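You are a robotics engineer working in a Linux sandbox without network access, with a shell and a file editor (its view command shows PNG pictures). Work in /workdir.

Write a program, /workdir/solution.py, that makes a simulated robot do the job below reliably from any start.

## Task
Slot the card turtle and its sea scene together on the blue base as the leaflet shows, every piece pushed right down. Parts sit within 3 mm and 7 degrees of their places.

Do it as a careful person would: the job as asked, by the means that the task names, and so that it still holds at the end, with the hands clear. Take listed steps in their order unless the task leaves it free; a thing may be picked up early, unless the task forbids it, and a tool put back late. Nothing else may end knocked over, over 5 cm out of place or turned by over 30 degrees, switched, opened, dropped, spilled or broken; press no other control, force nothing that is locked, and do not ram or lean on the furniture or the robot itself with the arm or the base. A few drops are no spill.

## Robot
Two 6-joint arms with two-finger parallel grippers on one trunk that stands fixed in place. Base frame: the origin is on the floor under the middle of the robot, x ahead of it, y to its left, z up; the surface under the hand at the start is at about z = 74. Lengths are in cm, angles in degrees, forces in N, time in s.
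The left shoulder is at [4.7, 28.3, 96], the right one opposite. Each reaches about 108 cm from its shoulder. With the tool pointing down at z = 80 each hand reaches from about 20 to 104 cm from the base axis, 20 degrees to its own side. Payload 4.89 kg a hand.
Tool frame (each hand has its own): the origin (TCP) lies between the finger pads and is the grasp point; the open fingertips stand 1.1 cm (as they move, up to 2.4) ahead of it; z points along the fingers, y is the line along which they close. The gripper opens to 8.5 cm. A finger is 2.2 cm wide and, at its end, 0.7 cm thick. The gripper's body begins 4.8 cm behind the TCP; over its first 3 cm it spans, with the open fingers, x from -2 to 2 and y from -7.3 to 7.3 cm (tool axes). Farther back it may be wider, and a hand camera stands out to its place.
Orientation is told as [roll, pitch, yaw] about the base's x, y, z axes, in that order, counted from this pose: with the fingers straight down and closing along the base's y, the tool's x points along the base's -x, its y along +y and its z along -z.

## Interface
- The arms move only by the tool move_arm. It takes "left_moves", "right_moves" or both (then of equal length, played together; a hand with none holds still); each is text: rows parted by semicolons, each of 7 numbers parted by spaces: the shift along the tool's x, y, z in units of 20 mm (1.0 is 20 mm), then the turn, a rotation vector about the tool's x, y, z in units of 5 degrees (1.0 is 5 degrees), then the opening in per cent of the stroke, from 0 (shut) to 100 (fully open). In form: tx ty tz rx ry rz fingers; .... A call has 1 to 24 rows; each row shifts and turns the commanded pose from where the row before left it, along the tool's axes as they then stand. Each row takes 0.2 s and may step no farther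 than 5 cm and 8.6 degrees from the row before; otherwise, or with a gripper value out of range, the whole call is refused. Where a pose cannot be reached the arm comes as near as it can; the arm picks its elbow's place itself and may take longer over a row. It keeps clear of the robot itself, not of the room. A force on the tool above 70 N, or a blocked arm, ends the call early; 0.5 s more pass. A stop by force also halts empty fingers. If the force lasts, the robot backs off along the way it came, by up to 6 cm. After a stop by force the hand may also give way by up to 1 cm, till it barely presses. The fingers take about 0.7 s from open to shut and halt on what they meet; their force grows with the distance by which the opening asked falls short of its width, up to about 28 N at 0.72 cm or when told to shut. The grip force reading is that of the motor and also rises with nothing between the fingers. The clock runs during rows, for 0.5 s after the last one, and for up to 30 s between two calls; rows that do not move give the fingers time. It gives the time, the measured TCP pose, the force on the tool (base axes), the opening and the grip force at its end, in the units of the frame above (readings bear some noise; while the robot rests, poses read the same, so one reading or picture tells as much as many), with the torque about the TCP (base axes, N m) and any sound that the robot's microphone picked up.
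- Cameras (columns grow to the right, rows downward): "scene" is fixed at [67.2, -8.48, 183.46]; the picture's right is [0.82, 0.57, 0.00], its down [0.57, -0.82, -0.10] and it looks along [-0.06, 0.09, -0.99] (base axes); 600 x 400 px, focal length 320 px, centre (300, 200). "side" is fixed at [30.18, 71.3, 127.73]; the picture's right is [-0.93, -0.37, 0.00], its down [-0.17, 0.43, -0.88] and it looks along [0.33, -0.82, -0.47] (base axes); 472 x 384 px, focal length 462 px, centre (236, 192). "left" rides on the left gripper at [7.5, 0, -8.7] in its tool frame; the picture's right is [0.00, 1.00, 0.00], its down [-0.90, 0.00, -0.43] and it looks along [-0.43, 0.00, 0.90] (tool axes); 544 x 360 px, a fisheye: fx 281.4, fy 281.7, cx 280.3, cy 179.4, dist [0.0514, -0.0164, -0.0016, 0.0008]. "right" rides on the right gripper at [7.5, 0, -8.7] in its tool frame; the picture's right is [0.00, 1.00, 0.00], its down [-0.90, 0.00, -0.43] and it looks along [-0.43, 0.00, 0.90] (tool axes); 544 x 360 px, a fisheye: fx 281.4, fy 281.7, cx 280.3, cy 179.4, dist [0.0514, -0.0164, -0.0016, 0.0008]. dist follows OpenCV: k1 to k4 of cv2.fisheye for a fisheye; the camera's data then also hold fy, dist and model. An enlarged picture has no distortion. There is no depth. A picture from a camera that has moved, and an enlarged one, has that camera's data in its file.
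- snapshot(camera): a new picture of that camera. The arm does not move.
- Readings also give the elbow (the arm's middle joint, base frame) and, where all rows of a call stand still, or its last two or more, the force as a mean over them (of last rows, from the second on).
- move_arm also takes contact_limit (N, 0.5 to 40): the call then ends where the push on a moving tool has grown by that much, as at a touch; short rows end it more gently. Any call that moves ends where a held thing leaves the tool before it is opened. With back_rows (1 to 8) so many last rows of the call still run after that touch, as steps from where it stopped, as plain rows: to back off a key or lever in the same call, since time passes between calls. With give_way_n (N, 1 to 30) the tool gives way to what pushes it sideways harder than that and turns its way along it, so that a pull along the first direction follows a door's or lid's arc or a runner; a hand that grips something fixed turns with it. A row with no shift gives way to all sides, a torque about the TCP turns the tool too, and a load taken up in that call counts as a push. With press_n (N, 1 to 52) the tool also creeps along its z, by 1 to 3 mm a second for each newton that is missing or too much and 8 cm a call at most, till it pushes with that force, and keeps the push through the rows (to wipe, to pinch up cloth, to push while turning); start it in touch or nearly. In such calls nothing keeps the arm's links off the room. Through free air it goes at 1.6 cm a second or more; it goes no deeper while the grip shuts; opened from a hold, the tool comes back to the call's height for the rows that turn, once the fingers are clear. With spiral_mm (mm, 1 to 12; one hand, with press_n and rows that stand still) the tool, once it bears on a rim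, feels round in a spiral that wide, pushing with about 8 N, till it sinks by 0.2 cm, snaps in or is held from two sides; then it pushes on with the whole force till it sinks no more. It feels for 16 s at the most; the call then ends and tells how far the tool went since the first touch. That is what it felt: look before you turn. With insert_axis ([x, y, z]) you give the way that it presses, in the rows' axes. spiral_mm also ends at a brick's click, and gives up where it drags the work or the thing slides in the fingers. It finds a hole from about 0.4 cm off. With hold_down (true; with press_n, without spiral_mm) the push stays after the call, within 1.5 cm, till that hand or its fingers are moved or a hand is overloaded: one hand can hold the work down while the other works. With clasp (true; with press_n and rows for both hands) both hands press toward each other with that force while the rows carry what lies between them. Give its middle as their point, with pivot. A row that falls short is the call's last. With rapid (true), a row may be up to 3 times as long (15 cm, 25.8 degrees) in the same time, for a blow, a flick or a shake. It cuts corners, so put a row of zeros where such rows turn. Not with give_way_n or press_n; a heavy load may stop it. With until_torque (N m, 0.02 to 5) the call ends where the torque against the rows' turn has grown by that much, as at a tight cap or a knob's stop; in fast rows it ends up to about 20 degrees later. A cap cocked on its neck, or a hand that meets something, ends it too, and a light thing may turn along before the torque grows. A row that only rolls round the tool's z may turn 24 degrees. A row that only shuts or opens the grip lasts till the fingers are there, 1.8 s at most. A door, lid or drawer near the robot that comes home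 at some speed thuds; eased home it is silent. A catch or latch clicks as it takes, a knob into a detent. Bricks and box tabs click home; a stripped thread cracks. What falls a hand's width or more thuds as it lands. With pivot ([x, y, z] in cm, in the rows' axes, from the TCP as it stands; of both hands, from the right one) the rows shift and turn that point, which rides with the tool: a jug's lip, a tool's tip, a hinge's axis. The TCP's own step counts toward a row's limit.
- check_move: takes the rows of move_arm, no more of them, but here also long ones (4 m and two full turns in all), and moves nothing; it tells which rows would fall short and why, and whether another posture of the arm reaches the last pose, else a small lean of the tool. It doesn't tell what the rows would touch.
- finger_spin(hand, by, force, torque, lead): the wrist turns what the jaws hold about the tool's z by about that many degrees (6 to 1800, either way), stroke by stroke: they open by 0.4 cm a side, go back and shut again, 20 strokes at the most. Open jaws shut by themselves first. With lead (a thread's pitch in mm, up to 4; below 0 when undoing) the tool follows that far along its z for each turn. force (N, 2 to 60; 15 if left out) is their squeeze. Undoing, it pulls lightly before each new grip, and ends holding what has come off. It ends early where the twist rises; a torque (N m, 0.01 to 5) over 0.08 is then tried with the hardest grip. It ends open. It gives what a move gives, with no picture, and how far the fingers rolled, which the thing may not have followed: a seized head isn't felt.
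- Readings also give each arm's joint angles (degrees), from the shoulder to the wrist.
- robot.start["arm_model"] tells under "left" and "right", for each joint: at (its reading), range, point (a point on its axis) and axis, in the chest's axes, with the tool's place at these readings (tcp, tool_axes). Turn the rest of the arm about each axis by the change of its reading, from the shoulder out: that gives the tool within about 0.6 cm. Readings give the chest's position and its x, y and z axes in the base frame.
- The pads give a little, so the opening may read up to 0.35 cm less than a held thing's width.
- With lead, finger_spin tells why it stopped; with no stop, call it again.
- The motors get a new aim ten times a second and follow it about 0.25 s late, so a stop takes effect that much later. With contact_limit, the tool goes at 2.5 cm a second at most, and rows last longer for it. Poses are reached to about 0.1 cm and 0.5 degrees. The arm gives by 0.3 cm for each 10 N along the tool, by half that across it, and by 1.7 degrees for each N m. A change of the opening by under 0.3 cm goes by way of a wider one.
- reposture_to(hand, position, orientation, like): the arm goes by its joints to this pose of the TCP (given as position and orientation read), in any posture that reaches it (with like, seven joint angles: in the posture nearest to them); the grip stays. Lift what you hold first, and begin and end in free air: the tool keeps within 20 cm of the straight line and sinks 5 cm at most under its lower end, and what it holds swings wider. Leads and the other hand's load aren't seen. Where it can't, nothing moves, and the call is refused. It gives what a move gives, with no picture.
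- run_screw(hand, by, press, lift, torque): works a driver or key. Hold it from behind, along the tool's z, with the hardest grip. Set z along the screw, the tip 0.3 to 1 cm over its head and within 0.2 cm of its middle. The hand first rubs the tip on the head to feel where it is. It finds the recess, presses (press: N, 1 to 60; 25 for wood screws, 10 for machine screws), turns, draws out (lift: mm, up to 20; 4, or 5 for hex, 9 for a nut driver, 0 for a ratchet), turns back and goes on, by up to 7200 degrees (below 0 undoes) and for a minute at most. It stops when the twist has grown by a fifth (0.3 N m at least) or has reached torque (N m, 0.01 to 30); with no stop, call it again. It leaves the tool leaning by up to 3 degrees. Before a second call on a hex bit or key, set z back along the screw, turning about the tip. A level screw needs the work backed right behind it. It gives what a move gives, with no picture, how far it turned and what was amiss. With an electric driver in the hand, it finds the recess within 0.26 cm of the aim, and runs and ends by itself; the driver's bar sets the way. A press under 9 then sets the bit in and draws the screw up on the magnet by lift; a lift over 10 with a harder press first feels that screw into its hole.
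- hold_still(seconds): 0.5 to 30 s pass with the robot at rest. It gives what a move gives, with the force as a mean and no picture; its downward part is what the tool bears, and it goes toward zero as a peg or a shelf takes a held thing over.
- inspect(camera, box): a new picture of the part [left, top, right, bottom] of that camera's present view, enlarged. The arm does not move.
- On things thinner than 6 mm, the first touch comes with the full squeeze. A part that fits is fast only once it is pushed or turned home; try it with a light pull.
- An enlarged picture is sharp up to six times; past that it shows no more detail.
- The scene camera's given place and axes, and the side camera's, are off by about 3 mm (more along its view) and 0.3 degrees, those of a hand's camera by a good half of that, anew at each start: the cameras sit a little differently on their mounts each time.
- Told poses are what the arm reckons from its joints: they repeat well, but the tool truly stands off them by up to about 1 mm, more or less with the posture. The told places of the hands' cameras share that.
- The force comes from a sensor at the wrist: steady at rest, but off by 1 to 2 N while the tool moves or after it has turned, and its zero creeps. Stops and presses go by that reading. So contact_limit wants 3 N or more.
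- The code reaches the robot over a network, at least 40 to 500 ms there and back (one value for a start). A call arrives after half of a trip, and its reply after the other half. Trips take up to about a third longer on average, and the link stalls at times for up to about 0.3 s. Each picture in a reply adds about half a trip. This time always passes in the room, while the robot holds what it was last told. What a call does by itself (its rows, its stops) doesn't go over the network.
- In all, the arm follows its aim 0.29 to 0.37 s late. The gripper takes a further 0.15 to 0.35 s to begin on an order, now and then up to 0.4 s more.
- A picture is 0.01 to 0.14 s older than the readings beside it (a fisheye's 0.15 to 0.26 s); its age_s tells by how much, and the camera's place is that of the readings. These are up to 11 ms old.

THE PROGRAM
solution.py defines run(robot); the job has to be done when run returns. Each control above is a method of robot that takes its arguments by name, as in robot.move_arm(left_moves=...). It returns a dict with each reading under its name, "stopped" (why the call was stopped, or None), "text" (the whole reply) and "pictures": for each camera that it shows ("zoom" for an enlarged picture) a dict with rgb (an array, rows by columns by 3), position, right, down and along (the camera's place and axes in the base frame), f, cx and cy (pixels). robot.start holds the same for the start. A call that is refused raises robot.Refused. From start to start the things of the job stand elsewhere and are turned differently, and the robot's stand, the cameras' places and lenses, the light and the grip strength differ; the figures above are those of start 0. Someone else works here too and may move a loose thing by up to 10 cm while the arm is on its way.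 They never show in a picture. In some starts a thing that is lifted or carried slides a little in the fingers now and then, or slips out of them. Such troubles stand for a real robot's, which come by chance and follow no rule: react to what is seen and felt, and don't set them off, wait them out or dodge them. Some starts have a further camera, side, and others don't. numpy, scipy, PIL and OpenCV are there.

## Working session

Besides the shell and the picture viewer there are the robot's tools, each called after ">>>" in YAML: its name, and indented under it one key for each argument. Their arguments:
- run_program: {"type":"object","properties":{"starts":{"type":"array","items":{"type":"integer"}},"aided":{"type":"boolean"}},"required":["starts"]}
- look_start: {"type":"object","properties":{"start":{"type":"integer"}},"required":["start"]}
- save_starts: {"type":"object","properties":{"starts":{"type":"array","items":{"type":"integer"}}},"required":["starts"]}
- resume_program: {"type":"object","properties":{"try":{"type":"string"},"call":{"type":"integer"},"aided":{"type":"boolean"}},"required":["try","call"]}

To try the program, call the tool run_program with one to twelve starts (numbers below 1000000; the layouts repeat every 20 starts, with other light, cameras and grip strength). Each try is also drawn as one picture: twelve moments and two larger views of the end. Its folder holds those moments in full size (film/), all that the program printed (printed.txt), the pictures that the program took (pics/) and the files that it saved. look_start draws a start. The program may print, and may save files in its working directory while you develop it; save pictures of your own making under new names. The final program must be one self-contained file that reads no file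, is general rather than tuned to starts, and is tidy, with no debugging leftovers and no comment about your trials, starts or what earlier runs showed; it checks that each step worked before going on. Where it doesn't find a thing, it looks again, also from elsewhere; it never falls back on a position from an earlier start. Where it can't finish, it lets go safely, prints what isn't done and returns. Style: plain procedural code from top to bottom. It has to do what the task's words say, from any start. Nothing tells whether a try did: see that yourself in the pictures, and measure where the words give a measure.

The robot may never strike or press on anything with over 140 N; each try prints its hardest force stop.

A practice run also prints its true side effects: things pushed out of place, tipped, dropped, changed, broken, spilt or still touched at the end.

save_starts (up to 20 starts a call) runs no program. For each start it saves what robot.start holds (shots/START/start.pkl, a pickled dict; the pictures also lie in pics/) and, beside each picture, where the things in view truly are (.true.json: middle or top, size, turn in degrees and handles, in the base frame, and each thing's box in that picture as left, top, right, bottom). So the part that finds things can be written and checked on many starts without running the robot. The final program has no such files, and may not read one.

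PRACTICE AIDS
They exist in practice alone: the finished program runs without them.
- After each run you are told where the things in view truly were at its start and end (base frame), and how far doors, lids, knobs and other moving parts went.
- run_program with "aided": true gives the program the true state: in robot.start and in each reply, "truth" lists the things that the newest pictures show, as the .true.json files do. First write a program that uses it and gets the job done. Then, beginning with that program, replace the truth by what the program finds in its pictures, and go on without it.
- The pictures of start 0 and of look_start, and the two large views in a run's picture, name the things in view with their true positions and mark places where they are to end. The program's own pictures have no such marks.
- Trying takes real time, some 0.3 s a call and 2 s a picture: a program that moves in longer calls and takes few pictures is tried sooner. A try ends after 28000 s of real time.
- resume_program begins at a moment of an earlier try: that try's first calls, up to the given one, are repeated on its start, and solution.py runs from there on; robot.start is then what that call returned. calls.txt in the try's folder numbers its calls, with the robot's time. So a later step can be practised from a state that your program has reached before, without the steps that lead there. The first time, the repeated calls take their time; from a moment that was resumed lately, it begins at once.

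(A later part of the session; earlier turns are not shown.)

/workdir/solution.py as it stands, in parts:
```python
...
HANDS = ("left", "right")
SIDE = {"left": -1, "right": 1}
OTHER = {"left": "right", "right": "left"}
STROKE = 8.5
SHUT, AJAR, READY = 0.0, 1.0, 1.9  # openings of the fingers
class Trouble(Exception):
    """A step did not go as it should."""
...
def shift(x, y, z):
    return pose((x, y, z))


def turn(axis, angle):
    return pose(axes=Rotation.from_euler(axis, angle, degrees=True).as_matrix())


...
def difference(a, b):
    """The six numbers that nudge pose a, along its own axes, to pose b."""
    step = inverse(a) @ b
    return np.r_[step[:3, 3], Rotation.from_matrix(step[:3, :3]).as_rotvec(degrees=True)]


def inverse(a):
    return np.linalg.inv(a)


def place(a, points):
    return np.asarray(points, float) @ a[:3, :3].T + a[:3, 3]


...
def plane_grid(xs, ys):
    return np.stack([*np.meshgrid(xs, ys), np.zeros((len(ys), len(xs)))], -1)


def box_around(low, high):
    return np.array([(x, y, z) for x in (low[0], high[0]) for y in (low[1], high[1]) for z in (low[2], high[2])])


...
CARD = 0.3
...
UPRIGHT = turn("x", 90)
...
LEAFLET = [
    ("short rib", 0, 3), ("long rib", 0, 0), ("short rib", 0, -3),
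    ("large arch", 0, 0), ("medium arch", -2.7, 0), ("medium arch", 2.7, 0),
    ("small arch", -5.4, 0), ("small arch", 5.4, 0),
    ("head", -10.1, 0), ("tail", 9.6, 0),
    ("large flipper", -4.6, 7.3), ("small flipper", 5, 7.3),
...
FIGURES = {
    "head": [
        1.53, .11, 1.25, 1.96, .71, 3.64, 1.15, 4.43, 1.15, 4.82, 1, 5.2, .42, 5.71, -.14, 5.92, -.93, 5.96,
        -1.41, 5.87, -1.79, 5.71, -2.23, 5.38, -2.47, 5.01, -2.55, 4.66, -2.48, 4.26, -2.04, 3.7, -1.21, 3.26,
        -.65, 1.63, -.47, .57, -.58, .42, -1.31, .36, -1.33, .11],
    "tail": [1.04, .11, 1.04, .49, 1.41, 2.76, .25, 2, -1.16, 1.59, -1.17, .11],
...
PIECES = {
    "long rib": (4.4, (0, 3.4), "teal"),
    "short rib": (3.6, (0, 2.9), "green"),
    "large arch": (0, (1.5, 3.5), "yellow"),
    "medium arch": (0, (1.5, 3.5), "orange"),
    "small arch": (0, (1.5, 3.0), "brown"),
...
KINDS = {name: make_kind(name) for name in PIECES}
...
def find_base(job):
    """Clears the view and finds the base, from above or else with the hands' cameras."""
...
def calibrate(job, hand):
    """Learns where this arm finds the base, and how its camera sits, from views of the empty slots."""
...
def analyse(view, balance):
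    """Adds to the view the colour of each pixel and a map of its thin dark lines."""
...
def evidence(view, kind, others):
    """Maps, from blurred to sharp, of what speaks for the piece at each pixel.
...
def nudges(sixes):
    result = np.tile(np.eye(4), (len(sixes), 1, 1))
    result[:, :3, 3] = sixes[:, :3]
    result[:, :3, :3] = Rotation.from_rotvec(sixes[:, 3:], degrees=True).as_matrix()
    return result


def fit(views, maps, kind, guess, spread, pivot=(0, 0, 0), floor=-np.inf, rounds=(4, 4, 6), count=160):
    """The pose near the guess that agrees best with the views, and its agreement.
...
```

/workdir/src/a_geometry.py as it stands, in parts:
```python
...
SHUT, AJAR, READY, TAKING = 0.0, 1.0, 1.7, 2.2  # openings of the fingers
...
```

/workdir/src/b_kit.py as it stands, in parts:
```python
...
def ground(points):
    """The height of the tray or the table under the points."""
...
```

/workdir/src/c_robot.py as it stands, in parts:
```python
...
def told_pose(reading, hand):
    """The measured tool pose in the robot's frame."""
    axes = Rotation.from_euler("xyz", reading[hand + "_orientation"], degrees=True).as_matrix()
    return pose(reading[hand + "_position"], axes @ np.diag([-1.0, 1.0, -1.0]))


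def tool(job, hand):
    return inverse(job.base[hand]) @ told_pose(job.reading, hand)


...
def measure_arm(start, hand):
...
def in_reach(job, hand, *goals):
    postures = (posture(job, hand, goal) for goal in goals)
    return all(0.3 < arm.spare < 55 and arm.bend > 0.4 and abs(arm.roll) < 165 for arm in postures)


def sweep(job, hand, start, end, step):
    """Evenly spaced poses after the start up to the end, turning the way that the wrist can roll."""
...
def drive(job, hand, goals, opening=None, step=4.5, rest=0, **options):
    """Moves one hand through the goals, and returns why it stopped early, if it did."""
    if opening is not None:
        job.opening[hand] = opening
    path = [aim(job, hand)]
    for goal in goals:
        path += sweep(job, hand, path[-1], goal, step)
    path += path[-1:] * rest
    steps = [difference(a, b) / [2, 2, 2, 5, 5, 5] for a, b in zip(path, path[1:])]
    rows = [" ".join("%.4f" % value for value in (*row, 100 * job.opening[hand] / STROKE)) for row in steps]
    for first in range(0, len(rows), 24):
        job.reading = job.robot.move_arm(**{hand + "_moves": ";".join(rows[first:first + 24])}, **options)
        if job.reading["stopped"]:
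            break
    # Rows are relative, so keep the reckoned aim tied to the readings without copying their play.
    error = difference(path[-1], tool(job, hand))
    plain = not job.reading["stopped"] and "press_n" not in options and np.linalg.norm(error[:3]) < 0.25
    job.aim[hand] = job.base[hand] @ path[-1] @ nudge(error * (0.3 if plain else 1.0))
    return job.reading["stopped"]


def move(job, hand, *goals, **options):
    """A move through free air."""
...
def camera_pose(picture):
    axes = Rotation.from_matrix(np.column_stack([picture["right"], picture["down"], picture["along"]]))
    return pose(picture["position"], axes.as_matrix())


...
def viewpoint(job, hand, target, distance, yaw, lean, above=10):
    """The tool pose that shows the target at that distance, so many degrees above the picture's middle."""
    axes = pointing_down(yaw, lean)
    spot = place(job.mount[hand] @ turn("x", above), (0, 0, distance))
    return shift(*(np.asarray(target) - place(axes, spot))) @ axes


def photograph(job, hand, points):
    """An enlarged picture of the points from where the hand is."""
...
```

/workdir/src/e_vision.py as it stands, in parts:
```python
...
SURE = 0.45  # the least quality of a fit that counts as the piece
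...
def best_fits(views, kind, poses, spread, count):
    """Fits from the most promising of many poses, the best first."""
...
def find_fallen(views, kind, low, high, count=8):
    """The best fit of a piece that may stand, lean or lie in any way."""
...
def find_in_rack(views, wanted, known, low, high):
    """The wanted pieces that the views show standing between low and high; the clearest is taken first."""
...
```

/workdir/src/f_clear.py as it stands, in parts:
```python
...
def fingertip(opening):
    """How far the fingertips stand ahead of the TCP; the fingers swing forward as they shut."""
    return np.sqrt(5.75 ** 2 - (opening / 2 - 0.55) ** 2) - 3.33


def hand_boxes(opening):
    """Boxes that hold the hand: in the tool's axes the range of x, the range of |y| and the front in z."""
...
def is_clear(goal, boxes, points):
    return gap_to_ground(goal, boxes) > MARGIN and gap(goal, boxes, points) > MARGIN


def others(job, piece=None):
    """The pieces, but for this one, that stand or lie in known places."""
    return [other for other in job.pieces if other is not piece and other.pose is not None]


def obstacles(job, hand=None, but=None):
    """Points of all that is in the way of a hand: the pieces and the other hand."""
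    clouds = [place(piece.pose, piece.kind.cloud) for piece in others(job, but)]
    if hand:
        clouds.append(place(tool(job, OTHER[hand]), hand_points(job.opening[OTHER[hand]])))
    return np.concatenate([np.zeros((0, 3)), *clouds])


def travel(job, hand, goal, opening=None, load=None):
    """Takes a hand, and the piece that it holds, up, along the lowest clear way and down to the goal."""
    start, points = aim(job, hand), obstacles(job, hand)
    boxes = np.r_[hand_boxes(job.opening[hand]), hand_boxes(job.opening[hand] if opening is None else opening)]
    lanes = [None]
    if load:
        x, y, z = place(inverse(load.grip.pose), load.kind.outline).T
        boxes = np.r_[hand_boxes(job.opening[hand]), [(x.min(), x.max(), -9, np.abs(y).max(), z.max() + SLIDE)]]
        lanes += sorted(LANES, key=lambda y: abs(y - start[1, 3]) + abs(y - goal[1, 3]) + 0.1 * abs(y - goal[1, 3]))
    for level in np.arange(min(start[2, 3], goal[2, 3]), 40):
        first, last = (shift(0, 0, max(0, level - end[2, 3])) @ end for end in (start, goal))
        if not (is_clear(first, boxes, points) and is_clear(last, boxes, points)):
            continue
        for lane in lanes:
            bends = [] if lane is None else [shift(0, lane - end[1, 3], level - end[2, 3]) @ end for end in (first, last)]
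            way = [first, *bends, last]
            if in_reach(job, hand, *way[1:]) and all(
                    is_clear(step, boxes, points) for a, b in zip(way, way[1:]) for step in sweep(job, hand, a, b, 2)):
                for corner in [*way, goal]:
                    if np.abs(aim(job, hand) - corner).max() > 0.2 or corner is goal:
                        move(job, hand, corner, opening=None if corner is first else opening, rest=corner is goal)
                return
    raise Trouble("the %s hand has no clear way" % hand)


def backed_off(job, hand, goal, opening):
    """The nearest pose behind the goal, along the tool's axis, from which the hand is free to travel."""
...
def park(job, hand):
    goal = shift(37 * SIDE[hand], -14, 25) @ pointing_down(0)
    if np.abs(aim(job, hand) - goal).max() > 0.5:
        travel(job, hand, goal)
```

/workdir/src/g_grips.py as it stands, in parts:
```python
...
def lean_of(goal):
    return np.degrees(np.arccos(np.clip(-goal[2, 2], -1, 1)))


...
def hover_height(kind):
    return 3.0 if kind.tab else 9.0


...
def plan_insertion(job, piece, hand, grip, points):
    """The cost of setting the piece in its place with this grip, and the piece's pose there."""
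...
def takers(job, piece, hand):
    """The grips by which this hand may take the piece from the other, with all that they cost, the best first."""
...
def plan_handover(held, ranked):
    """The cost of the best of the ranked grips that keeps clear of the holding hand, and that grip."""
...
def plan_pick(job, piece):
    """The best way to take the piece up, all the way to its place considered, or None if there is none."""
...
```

```bash
cd /workdir && sed -i 's/0.3 < arm.spare < 55/0.3 < arm.spare < 65/; s/np.linalg.norm(error\[:3\]) < 0.25/np.linalg.norm(error[:3]) < 0.2/' src/c_robot.py && sed -i 's/rest=corner is goal)/rest=2 * (corner is goal))/' src/f_clear.py && cat > src/h_look.py <<'E'


# ---------------------------------------------------------------- looking for the pieces

AROUND = [(0, 22), (80, 20), (-70, 12), (130, 10), (0, -12), (40, 0)]  # yaw and lean of views from all sides


def hand_for(spot):
    return "left" if spot[0] < 0 else "right"


def middle_of(piece):
    return place(piece.pose, piece.kind.middle)


def frame_for(kind, at, spare=1.0):
    """Points that a picture of the piece at that pose has to take in."""
    return place(at, box_around(kind.outline.min(0) - spare, kind.outline.max(0) + spare))


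def look(job, hand, points):
    view = photograph(job, hand, points)
    analyse(view, job.balance[hand])
    return view


def look_at(job, hand, piece, at, spare=1.0):
    return evidence(look(job, hand, frame_for(piece.kind, at, spare)), piece.kind, others(job, piece))


def go_to_view(job, hand, target, choices, opening=STROKE):
    """Takes the hand to the first of the views that is open to it, and tells whether there was one."""
    for distance, yaw, lean, above in choices:
        goal = viewpoint(job, hand, target, distance, SIDE[hand] * yaw, lean, above)
        if np.abs(aim(job, hand) - goal).max() < 0.3:
            return True
        if in_reach(job, hand, goal) and is_clear(goal, hand_boxes(opening), obstacles(job, hand)):
            travel(job, hand, goal, opening)
            return True
    return False


def upright(at):
    """The pose without its lean."""
    return shift(*at[:3, 3]) @ turn("z", np.degrees(np.arctan2(at[1, 0], at[0, 0]))) @ UPRIGHT


def survey(job):
    """Finds the pieces in the racks and gives each the nearest place that is meant for its kind."""
    wanted, found = [name for name, _, _ in LEAFLET], []
    for yaw, lean in ((0, 20), (25, 28), (-25, 12)):
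        for hand in HANDS if wanted else ():
            centres = [np.array([29 * SIDE[hand], y, 2]) for y in (-10, 0, 10)]
            views = [look(job, hand, box_around(centre - (13, 3, 2), centre + (13, 3, 2))) for centre in centres
                     if go_to_view(job, hand, centre, [(34, yaw, lean, 10)])]
            for one in find_in_rack(views, wanted, found, centres[0] - (12, 4, 2), centres[-1] + (12, 4, 10)):
                found.append(one)
                wanted.remove(one.kind.name)
    for name in PIECES:
        pieces = [piece for piece in job.pieces if piece.kind.name == name]
        poses = [upright(one.pose) for one in found if one.kind.name == name]
        order = min(permutations(pieces, len(poses)),
                    key=lambda order: sum(np.linalg.norm((piece.place - at)[:2, 3]) for piece, at in zip(order, poses)))
        for piece, at in zip(order, poses):
            piece.pose, piece.home, piece.standing = at, at, True


def find_in_slot(job, piece):
    """Has a close look at a piece that should stand in its rack, and tells whether it does."""
    hand = hand_for(middle_of(piece))
    if not go_to_view(job, hand, middle_of(piece), [(28, yaw, 22, 12) for yaw in (0, 20, 40)], READY):
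        return False
    found = fit([look_at(job, hand, piece, piece.pose)], piece.kind, piece.pose, (0.3, 0, 0.3, 1, 0.7, 0))
    if found.quality < SURE or np.any(np.abs(difference(piece.home, found.pose)) > (0.5, 0.5, 0.5, 6, 4, 4)):
        return False
    piece.pose = upright(found.pose)
    return True


def search_around(job, piece, centre, radius, distance, count):
    """The best fit of the piece within the radius of a point, from several sides; None if it is out of sight."""
    hand, views = hand_for(centre), []
    low, high = np.r_[centre[:2] - radius, TABLE], np.r_[centre[:2] + radius, 11]
    park(job, OTHER[hand])
    for yaw, lean in AROUND:
        if len(views) < count and go_to_view(job, hand, centre, [(distance, yaw, lean, 12)]):
            sphere = centre + radius * np.r_[np.eye(3), -np.eye(3)]
            views.append(evidence(look(job, hand, sphere), piece.kind, others(job, piece)))
    if len(views) < 2:
        return None
    found = find_fallen(views, piece.kind, low, high)
    # Standing in a slot and lying flat are the likeliest ways to come to rest, so they win a near tie.
    guesses = [(at, (0.2, 0.3, 0.1, 2, 1, 2)) for at in (piece.home, piece.place)
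               if at is not None and np.linalg.norm(at[:2, 3] - centre[:2]) < radius]
    if abs(found.pose[2, 2]) > 0.98:
        normal = found.pose[:3, 2] * np.sign(found.pose[2, 2])
        level = pose(axes=Rotation.align_vectors([(0, 0, 1)], [normal])[0].as_matrix())
        guesses.append((shift(*middle_of(found)) @ level @ shift(*-middle_of(found)) @ found.pose, (0.15, 0.15, 0.1, 0, 0, 2)))
    likely = max((fit(views, piece.kind, at, spread) for at, spread in guesses), key=lambda one: one.score, default=found)
    return likely if likely.score > 0.95 * found.score else found


def hunt(job, piece):
    """Finds a piece however it lies: first where it was last, then all over the tray."""
    spots = [piece.last, *((x, y) for y in (0, 14, -14) for x in (-29, 0, 29))]
    for spot in spots:
        rough = search_around(job, piece, np.r_[spot, 1], 16, 38, 3)
        if rough and rough.quality > 0.7 * SURE:
            found = search_around(job, piece, middle_of(rough), 2.5 + np.linalg.norm(piece.kind.outline - piece.kind.middle, axis=1).max(), 29, 4)
            if found and found.quality > SURE:
                break
    else:
        raise Trouble("it is nowhere to be seen")
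    # What has fallen rests on the tray or the table.
    points = place(found.pose, piece.kind.cloud)
    afloat = (points[:, 2] - ground(points)).min() - CARD / 2 * abs(found.pose[2, 2])
    piece.pose, piece.last = shift(0, 0, -afloat * (abs(afloat) < 0.35 and abs(found.pose[2, 2]) > 0.3)) @ found.pose, middle_of(found)[:2]
    piece.standing = piece.home is not None and misplacement(piece, piece.home)[0] < 0.4


def misplacement(piece, wanted):
    """How far the piece is from a pose, with 15 degrees counted as 1 cm, and that pose as nearly turned as may be."""
    centre, results = shift(*piece.kind.middle), []
    for at in (wanted, wanted @ turn("y", 180))[:1 + piece.kind.symmetric]:
        error = difference(at @ centre, piece.pose @ centre)
        results.append((max(np.linalg.norm(error[:3]), np.linalg.norm(error[3:]) / 15), at))
    return min(results, key=lambda result: result[0])


def watch(job, hand, piece, choice=0):
    """Takes the free hand to where it sees the piece's face just above its place."""
    target = piece.place[:3, 3] + (0, 0, hover_height(piece.kind) + piece.kind.middle[1] - 0.5)
    yaws = (35, 20, 50) if piece.kind.tab else (75, 60, 90)
    return go_to_view(job, hand, target, [(distance, yaw, 20, -14) for yaw in yaws[choice:] for distance in (34, 38)])


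def observe(job, piece):
    """Has the free hand see how the piece sits in the fingers, and tells whether it could."""
    holder, kind, random = tool(job, piece.hand), piece.kind, np.random.default_rng(0)
    expected, pads = holder @ inverse(piece.grip.pose), place(piece.grip.pose, (0, 0, 1.4))
    views = [look_at(job, OTHER[piece.hand], piece, expected, 2)]
    found = fit(views, kind, expected, (0.4, 0.8, 0, 0, 0, 6), pads)
    turns = nudges(random.uniform(-1, 1, (12000, 6)) * (2.5, 2.5, 0, 0, 0, 180))
    turns[::2] = turns[::2] @ turn("y", 180)
    other_way = best_fits(views, kind, expected @ shift(*pads) @ turns @ shift(*-pads), (0.3, 0.3, 0, 0, 0, 5), 2)[0]
    if other_way.score > found.score + 0.1:
        found = other_way
    if found.quality < SURE:
        return False
    # The slot that a piece came from tells its place in the fingers better than a picture does, unless it has slid.
    if not piece.standing or np.any(np.abs(difference(expected, found.pose)[[0, 1, 5]]) > (0.22, 0.25, 1.5)):
        piece.grip = SimpleNamespace(pose=inverse(found.pose) @ holder, width=CARD)
    return True


def looks_seated(job, piece, views):
    found = fit(views, piece.kind, piece.place, (0.2, 0.3, 0, 2, 0, 2))
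    return found.quality > SURE and misplacement(found, piece.place)[0] < SEATED
E
cat > src/i_handle.py <<'E'


# ---------------------------------------------------------------- handling the pieces

def is_held(job, hand, width):
    return abs(job.reading[hand + "_opening"] - width) < (0.18 if width == CARD else 0.9)


def check_held(job, piece):
    if not is_held(job, piece.hand, piece.grip.width):
        raise Trouble("it is not in the %s hand" % piece.hand)


def take_hold(job, piece, plan):
    """Closes the fingers on the piece where it is."""
    hand, grip = plan.hand, plan.grip
    piece.failed.append(plan.goal)
    travel(job, hand, backed_off(job, hand, plan.goal, plan.opening), plan.opening)
    if grip.width == CARD:
        drive(job, hand, [plan.goal], step=0.5, contact_limit=6)
    else:
        # Feel for the ground, then leave room for the fingertips to swing forward.
        swing = fingertip(grip.width) - fingertip(plan.opening)
        drive(job, hand, [plan.goal @ shift(0, 0, -0.7)], step=0.5, contact_limit=5)
        if drive(job, hand, [plan.goal @ shift(0, 0, swing + 0.35)], step=0.12, contact_limit=4):
            drive(job, hand, [aim(job, hand) @ shift(0, 0, 0.03 - swing)])
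    if difference(plan.goal, tool(job, hand))[2] < -0.7:
        raise Trouble("the %s hand met something on its way in" % hand)
    drive(job, hand, [], opening=SHUT, rest=3)
    if not is_held(job, hand, grip.width):
        raise Trouble("the %s hand missed it" % hand)
    piece.grip = SimpleNamespace(pose=grip.pose @ inverse(plan.goal) @ tool(job, hand), width=grip.width)
    if piece.standing:
        piece.grip = SimpleNamespace(pose=grip.pose @ shift(*difference(plan.goal, tool(job, hand))[:3] * (1, 0, 1)), width=CARD)
    piece.hand, piece.last, piece.pose = hand, middle_of(piece)[:2], None


def pick_up(job, piece, plan):
    if piece.standing and SIDE[plan.hand] * plan.goal[0, 3] > 17:
        watch(job, OTHER[plan.hand], piece)
    else:
        park(job, OTHER[plan.hand])
    take_hold(job, piece, plan)
    move(job, plan.hand, shift(0, 0, 3) @ aim(job, plan.hand), step=0.5, contact_limit=15)
    check_held(job, piece)
    piece.failed.pop()


def open_spots(job, hand):
    """Points on this hand's rack, the farthest from all pieces first."""
    spots, points = plane_grid(SIDE[hand] * np.arange(21, 36, 3.5), np.arange(-5, 6, 2.5)).reshape(-1, 3), obstacles(job)
    return sorted(spots, key=lambda spot: 0.1 * np.linalg.norm(spot) - min(9, np.linalg.norm(points - spot, axis=1).min(initial=9)))


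def meeting_pose(job, giver, held, taken):
    """A pose of the piece at which both hands have it, each leaning towards its own side."""
    across, up = held[:3, 2] - taken[:3, 2], 0.05 * held[:3, 0] - held[:3, 2] - taken[:3, 2]
    axes = Rotation.align_vectors([(-SIDE[giver], 0, 0), (0, 0, 1)], [across, up], weights=(np.inf, 1))[0].as_matrix()
    card = pose(axes=axes) @ shift(*-place(taken, (0, 0, 1.4)))
    height, points = 9 + 0.4 * max(0, lean_of(card @ held) - 45), obstacles(job)
    for rise in (0, 3, 6, 10):
        for spot in [*open_spots(job, giver), (12 * SIDE[giver], -3, 0)]:
            for heading in (0, 20, -20, 40, -40):
                at = shift(*spot) @ shift(0, 0, height + rise) @ turn("z", heading) @ card
                if (in_reach(job, giver, at @ held, at @ held @ shift(0, 0, -8))
                        and in_reach(job, OTHER[giver], at @ taken, at @ taken @ shift(0, 0, -8))
                        and all(is_clear(shift(0, 0, -3) @ at @ grip, hand_boxes(6), points) for grip in (held, taken))):
                    return at
    raise Trouble("the hands cannot meet")


def hand_over(job, piece):
    """Passes the piece to the other hand, for a grip with which it can be slotted in."""
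    giver, taker = piece.hand, OTHER[piece.hand]
    grip = plan_handover(piece.grip, takers(job, piece, taker))[1]
    if grip is None:
        raise Trouble("the %s hand finds nowhere to take it" % taker)
    park(job, taker)
    travel(job, giver, meeting_pose(job, giver, piece.grip.pose, grip.pose) @ piece.grip.pose, load=piece)
    check_held(job, piece)
    piece.last = tool(job, giver)[:2, 3]
    goal = tool(job, giver) @ inverse(piece.grip.pose) @ grip.pose
    travel(job, taker, goal @ shift(0, 0, -grip.depth - 4), TAKING)
    move(job, taker, goal, step=0.5, contact_limit=8)
    drive(job, taker, [], opening=SHUT, rest=3)
    if not is_held(job, taker, CARD):
        raise Trouble("the %s hand missed it" % taker)
    opening = min(STROKE, piece.grip.width + 1)
    piece.hand, piece.grip, piece.standing = taker, grip, False
    drive(job, giver, [], opening=opening, rest=2)
    move(job, giver, aim(job, giver) @ shift(0, 0, -8), step=2)
    check_held(job, piece)


def height_left(job, piece, target):
    return (tool(job, piece.hand) @ inverse(piece.grip.pose))[2, 3] - target[2, 3]


def press_home(job, piece, target, feel=False):
    """Lowers the held piece into its place and presses it down; feeling round for the slot, if asked to."""
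    hand, seat = piece.hand, target @ piece.grip.pose
    drive(job, hand, [shift(0, 0, -0.1) @ seat], step=0.4, contact_limit=5)
    check_held(job, piece)
    left = height_left(job, piece, target)
    way = dict(spiral_mm=4) if feel and left > 0.6 else dict(give_way_n=2)
    drive(job, hand, [], rest=int(np.clip(6 + 10 * left, 6, 24)), press_n=8, insert_axis=[-float(part) for part in seat[2, :3]], **way)
    check_held(job, piece)


def let_go(job, piece, at):
    hand = piece.hand
    drive(job, hand, [shift(0, 0, 0.3) @ aim(job, hand)])
    drive(job, hand, [], opening=AJAR, rest=2)
    piece.hand, piece.pose, piece.last, piece.standing = None, at, at[:2, 3], False
    move(job, hand, backed_off(job, hand, aim(job, hand), AJAR), step=1.5)


def insert(job, piece):
    """Carries the piece to its place and slots it in, unless it has slid too far in the fingers for that."""
    hand, hover = piece.hand, shift(0, 0, hover_height(piece.kind))
    target = plan_insertion(job, piece, hand, piece.grip, obstacles(job))[1]
    travel(job, hand, hover @ target @ piece.grip.pose, load=piece)
    for feel in (False, True, True):
        check_held(job, piece)
        piece.last, before = target[:2, 3], piece.grip
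        if not any(watch(job, OTHER[hand], piece, choice) and observe(job, piece) for choice in range(3)) and not piece.standing:
            raise Trouble("its place in the fingers is not to be seen")
        target = plan_insertion(job, piece, hand, piece.grip, obstacles(job))[1]
        if target is None:
            return
        if piece.grip is not before:
            goal = hover @ target @ piece.grip.pose
            if np.abs(difference(aim(job, hand), goal)[3:]).max() > 20:
                travel(job, hand, goal, load=piece)
            move(job, hand, goal, step=1)
        press_home(job, piece, target, feel)
        if height_left(job, piece, target) > 0.35:
            piece.standing = False
            observe(job, piece)
        if height_left(job, piece, target) < (0.45 if piece.kind.tab else 2.3):
            return let_go(job, piece, target)
        move(job, hand, shift(0, 0, hover[2, 3] - height_left(job, piece, target)) @ aim(job, hand), step=1)
    raise Trouble("it does not go in")


def straighten(job, piece, plan):
    """Presses down, upright, a piece that is in its slot but leans or stands proud."""
    target = misplacement(piece, piece.place)[1]
    park(job, OTHER[plan.hand])
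    take_hold(job, piece, plan)
    press_home(job, piece, target)
    let_go(job, piece, target)


def put_down(job, piece):
    """Lays the held piece down on a free part of a rack."""
    hand = piece.hand
    turned = pose(axes=aim(job, hand)[:3, :3])
    points = place(turned @ inverse(piece.grip.pose), piece.kind.outline)
    spot = open_spots(job, hand)[0]
    travel(job, hand, shift(*(spot - (*points[:, :2].mean(0), points[:, 2].min() - 2.5))) @ turned, load=piece)
    drive(job, hand, [shift(0, 0, -2.5) @ aim(job, hand)], step=0.4, contact_limit=4)
    drive(job, hand, [], opening=min(STROKE, piece.grip.width + 2), rest=3)
    piece.hand, piece.last, piece.standing = None, spot[:2], False
    drive(job, hand, [aim(job, hand) @ shift(0, 0, -6)], step=1.5)


def back_off(job, piece):
    """After a mishap: notes whether the piece is still held, and draws the empty hands away from it."""
    if piece.hand and not is_held(job, piece.hand, piece.grip.width):
        piece.last, piece.hand = (piece.last + tool(job, piece.hand)[:2, 3]) / 2, None
    piece.standing = False
    for hand in HANDS:
        if hand != piece.hand and tool(job, hand)[2, 3] < 20:
            drive(job, hand, [], opening=max(AJAR, job.opening[hand], job.reading[hand + "_opening"] + 0.5 * (job.opening[hand] == SHUT)), rest=2)
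            drive(job, hand, [aim(job, hand) @ shift(0, 0, -5)], step=1.5)
E
cat > src/j_run.py <<'E'


# ---------------------------------------------------------------- the job

SEATED = 0.25  # how near its place a piece has to be seen


def check_placed(job, piece, placer):
    """Looks whether the piece that was just let go is right down in its place."""
    hand = OTHER[placer]
    if not piece.kind.tab:
        # The arches hide one another, so each is looked at from its own end of the shell.
        hand = hand_for(piece.place[:2, 3])
        if hand != placer:
            park(job, placer)
        go_to_view(job, hand, middle_of(piece), [(30, 90, 25, 5), (30, 70, 25, 5)])
    return looks_seated(job, piece, [look_at(job, hand, piece, piece.place)])


def build(job, piece):
    """Gets one piece into its place from wherever it is, and tells whether that worked."""
    mishaps = straightened = 0
    for _ in range(14):
        try:
            if piece.hand and mishaps > 1:
                put_down(job, piece)
            if not piece.hand:
                mishaps = 0
                if not (piece.standing and find_in_slot(job, piece)):
                    hunt(job, piece)
                off = misplacement(piece, piece.place)[0]
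                if off < SEATED + 0.05 * straightened:
                    return True
                plan = plan_pick(job, piece)
                if plan is None:
                    shove(job, piece)
                    continue
                if off < (0.7 if piece.kind.tab else 2.0) and straightened < 2:
                    straightened += 1
                    straighten(job, piece, plan)
                    continue
                pick_up(job, piece, plan)
            if plan_insertion(job, piece, piece.hand, piece.grip, obstacles(job))[1] is None:
                hand_over(job, piece)
                continue
            placer = piece.hand
            insert(job, piece)
            if not piece.hand and check_placed(job, piece, placer):
                return True
        except Trouble as trouble:
            print("%s: %s" % (piece.kind.name, trouble))
            mishaps += 1
            back_off(job, piece)
    if piece.hand:
        put_down(job, piece)
    return False


def shove(job, piece):
    raise Trouble("the fingers cannot get at it")


def inspect_all(job):
    """The figures that do not look right in a last view from each side; the shell's pieces hold one another."""
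    doubtful = []
    for hand in HANDS:
        park(job, OTHER[hand])
        centre = np.array([6 * SIDE[hand], 0, 3])
        views = [look(job, hand, box_around(centre - (8, 11, 3), centre + (8, 11, 5))) for yaw in (0, 50)
                 if go_to_view(job, hand, centre, [(36, yaw, 25, 8)])]
        for piece in job.pieces:
            if piece.kind.name in FIGURES and hand_for(piece.place[:2, 3]) == hand:
                if not looks_seated(job, piece, [evidence(view, piece.kind, others(job, piece)) for view in views]):
                    doubtful.append(piece)
    return doubtful


def new_piece(name, x, y):
    kind = KINDS[name]
    return SimpleNamespace(
        kind=kind, place=shift(x, y, 0) @ turn("z", 0 if kind.tab else 90) @ UPRIGHT,
        pose=None,  # where it is, if that is known and it is not held
        home=None, standing=False,  # its slot in the rack, and whether it stands there or was drawn straight from there
        last=np.zeros(2),  # where to look for it first
        hand=None, grip=None,  # who holds it, and how
        failed=[],  # tool poses at which taking it has failed
        done=False)


def new_job(robot):
    start = robot.start
    return SimpleNamespace(
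        robot=robot, reading=start, pieces=[new_piece(*entry) for entry in LEAFLET],
        arm={hand: measure_arm(start, hand) for hand in HANDS},
        aim={hand: told_pose(start, hand) for hand in HANDS},
        opening=dict.fromkeys(HANDS, STROKE),
        base=dict.fromkeys(HANDS, turn("z", -90)),  # the base's pose in the robot's frame, as each arm finds it
        mount={hand: inverse(told_pose(start, hand)) @ camera_pose(start["pictures"][hand]) for hand in HANDS},
        mount_error=dict.fromkeys(HANDS, np.eye(4)), balance={})


def assemble(job):
    find_base(job)
    for hand in HANDS:
        calibrate(job, hand)
        park(job, hand)
    survey(job)
    waiting = iter(job.pieces)
    for step in STEPS:
        pieces = [next(waiting) for _ in step]
        for piece in pieces * 2:
            piece.done = piece.done or build(job, piece)
        if not all(piece.done for piece in pieces):
            raise Trouble("a step of the leaflet cannot be finished")
    for piece in inspect_all(job):
        piece.done = build(job, piece)


def run(robot):
    job = new_job(robot)
    try:
        assemble(job)
    except (Trouble, robot.Refused) as trouble:
        print("Stopped: %s" % trouble)
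    for hand in HANDS:
        park(job, hand)
    missing = [piece.kind.name for piece in job.pieces if not piece.done]
    print("Not in place: " + ", ".join(missing) if missing else "All pieces are in place.")
E
cat > dev/log.py <<'E'


# ---- dev logging
import pickle, time, traceback
_run = run
def run(robot):
    np.set_printoptions(precision=2, suppress=True, linewidth=200); G = globals(); t0 = time.time(); S = SimpleNamespace(job=None, n=0, piece=None, last=None, stack=[], drops=[], rng=None)
    def say(*a): print('%4.0f' % S.job.reading['t'], *a)
    def desc(T): return 'at %s u%s n%s' % (T[:3, 3], T[:3, 0], T[:3, 2])
    def state(job): return dict(pieces=[dict(vars(p), kind=p.kind.name) for p in job.pieces], base=dict(job.base), aim=dict(job.aim), opening=dict(job.opening), balance=dict(job.balance), reading={k: x for k, x in job.reading.items() if k not in ('pictures', 'truth', 'arm_model')}, cur=[p is S.piece for p in job.pieces].index(True) if S.piece else None)
    def wrap(name, before=None, after=None):
        f = G[name]
        def g(*a, **k):
            if before: before(*a, **k)
            S.stack.append(name)
            try: r = f(*a, **k)
            finally: S.stack.pop()
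            if after: after(r, *a, **k)
            return r
        G[name] = g
    class Rb:
        def __getattr__(s, n):
            if n == 'inspect':
                def f(**k): S.last = robot.inspect(**k); return S.last
                return f
            return getattr(robot, n)
    def made(r, *a): S.job = r; r.robot = Rb(); S.rng = np.random.default_rng(int(abs(robot.start['pictures']['scene']['position'][0]) * 1000) + SEED)
    wrap('new_job', after=made)
    def shot(v, job, hand, pts):
        pickle.dump(dict(tag=' '.join(S.stack), hand=hand, view=vars(v), truth=S.last.get('truth'), balance=job.balance.get(hand), state=state(job)), open('v%03d.pkl' % S.n, 'wb')); S.n += 1
    wrap('photograph', after=shot)
    def drove(s, job, hand, goals, **k):
        if s and 'as was asked' not in s: say('  stop', S.stack[-3:], hand, s[:90], tool(job, hand)[:3, 3], job.reading[hand + '_opening'])
        elif not s and goals:
            e = difference(goals[-1], tool(job, hand))
            if np.abs(e[:3]).max() > 0.45 or np.abs(e[3:]).max() > 1.5: say('  off', S.stack[-3:], hand, goals[-1][:3, 3], e)
    wrap('drive', after=drove)
    wrap('calibrate', after=lambda r, job, h: say(h, job.base[h][:3, 3], difference(np.eye(4), job.mount_error[h])))
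    wrap('survey', after=lambda r, job: say('survey missing', [p.kind.name for p in job.pieces if p.pose is None], S.n))
    def begin(job, p): S.piece = p; say('==', p.kind.name, p.place[:2, 3], 'v%d' % S.n, 'real %.0f' % (time.time() - t0)); S.drops = [1] * int(S.rng.random() < DROP(p))
    wrap('build', before=begin, after=lambda r, job, p: r or say('FAILED', p.kind.name))
    def fitted(r, views, kind, guess, *a, **k):
        if S.stack and S.stack[-1] in ('find_in_slot', 'observe', 'looks_seated'):
            e = difference(guess, r.pose); odd = r.quality < 0.7 or np.abs(e[:3]).max() > 0.2 or np.abs(e[3:]).max() > 2.5
            if odd or VERBOSE: say('  fit', S.stack[-1], kind.name, e, 'q %.2f s %.2f' % (r.quality, r.score), 'v%d' % (S.n - 1))
    wrap('fit', after=fitted)
    for n in ('find_in_slot', 'observe', 'best_fits', 'hunt', 'travel', 'insert', 'pick_up', 'let_go', 'back_off', 'watch', 'inspect_all'): wrap(n)
    wrap('looks_seated', after=lambda r, job, p, v: r or say('  NOT SEATED?', p.kind.name))
    def searched(r, job, p, c, rad, *a):
        tr = [(t['centre'], t['tilt']) for t in (S.last.get('truth') or []) if r and np.linalg.norm(np.array(t['centre']) - place(job.base['right'], middle_of(r))) < 2]
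        say('  search', c, 'v%d' % (S.n - 1), r and ('q %.2f s %.2f mid %s ' % (r.quality, r.score, middle_of(r)) + desc(r.pose)), [(place(inverse(job.base['right']), c_), t) for c_, t in tr])
    wrap('search_around', after=searched)
    def planned(r, job, p):
        if not p.standing or not r or lean_of(r.goal) > 1:
            say('  plan', r and '%s cost %.2f width %.1f depth %.2f lean %.0f tip %s ax %s open %.1f' % (r.hand, r.cost, r.grip.width, r.grip.depth, lean_of(r.goal), place(r.grip.pose, (0, 0, 2.3)), r.grip.pose[:3, 2], r.opening))
    wrap('plan_pick', after=planned)
    wrap('take_hold', after=lambda r, job, p, plan: p.standing or say('  took', difference(plan.goal, tool(job, plan.hand)), job.reading[plan.hand + '_opening'], job.reading[plan.hand + '_wrist_force']))
    wrap('meeting_pose', after=lambda r, job, g, a, b: say('  meet', r[:3, 3], 'lean %.0f' % lean_of(r @ a), 'taker tip', place(b, (0, 0, 2.4)), b[:3, 2]))
    wrap('hand_over', after=lambda r, job, p: say('  handed over'))
    def pressed(r, job, p, target, feel=False):
        left = height_left(job, p, target)
        if abs(left) > 0.2 or feel or VERBOSE: say('  pressed left %.2f' % left, feel, difference(target @ p.grip.pose, tool(job, p.hand)))
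    wrap('press_home', after=pressed)
    for n in ('straighten', 'put_down', 'shove'): wrap(n, before=lambda *a, n=n: say('  ' + n))
    mv = G['move']
    def move2(job, hand, *goals, **k):
        p = S.piece
        if S.drops and p and p.hand == hand and S.stack[-2:] == ['insert', 'travel'] and goals:
            a, b = aim(job, hand), goals[-1]; d = np.linalg.norm((b - a)[:2, 3])
            if d > 1 and S.rng.random() < max(0.35, d / 22):
                path = sweep(job, hand, a, b, 0.5); mv(job, hand, path[S.rng.integers(len(path))]); S.drops.pop(); say('  DROP', tool(job, hand)[:3, 3])
                drive(job, hand, [], opening=0.8, rest=1); drive(job, hand, [shift(0, 0, 4) @ aim(job, hand)]); drive(job, hand, [], opening=SHUT, rest=2); raise Trouble('dropped on purpose')
        return mv(job, hand, *goals, **k)
    G['move'] = move2
    try: _run(robot)
    except Exception: print(traceback.format_exc())
    job = S.job; S.stack = ['final']
    go_to_view(job, 'right', (0, 0, 3), [(38, 0, 20, 8)]); photograph(job, 'right', box_around((-14, -12, 0), (14, 12, 10))); park(job, 'right')
    print('\n' * 3 + 'real', time.time() - t0)
E
cat > dev/build.sh <<'E'
#!/bin/bash
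# usage: build.sh final | build.sh dev 'DROP expr' VERBOSE SEED
cd /workdir; cat src/*.py > solution.py
if [ "$1" = dev ]; then cat dev/log.py >> solution.py; echo "DROP = lambda p: ${2:-0}; VERBOSE = ${3:-0}; SEED = ${4:-0}" >> solution.py; fi
python -c "import ast;ast.parse(open('/workdir/solution.py').read())" && python -m pyflakes solution.py 2>/dev/null | head
E
chmod +x dev/build.sh; dev/build.sh dev 0 1; wc solution.py; python -c "import pyflakes" 
```

```text
 1483  9826 75530 solution.pyTraceback (most recent call last):
  File "<string>", line 1, in <module>
    import pyflakes
ModuleNotFoundError: No module named 'pyflakes'
```

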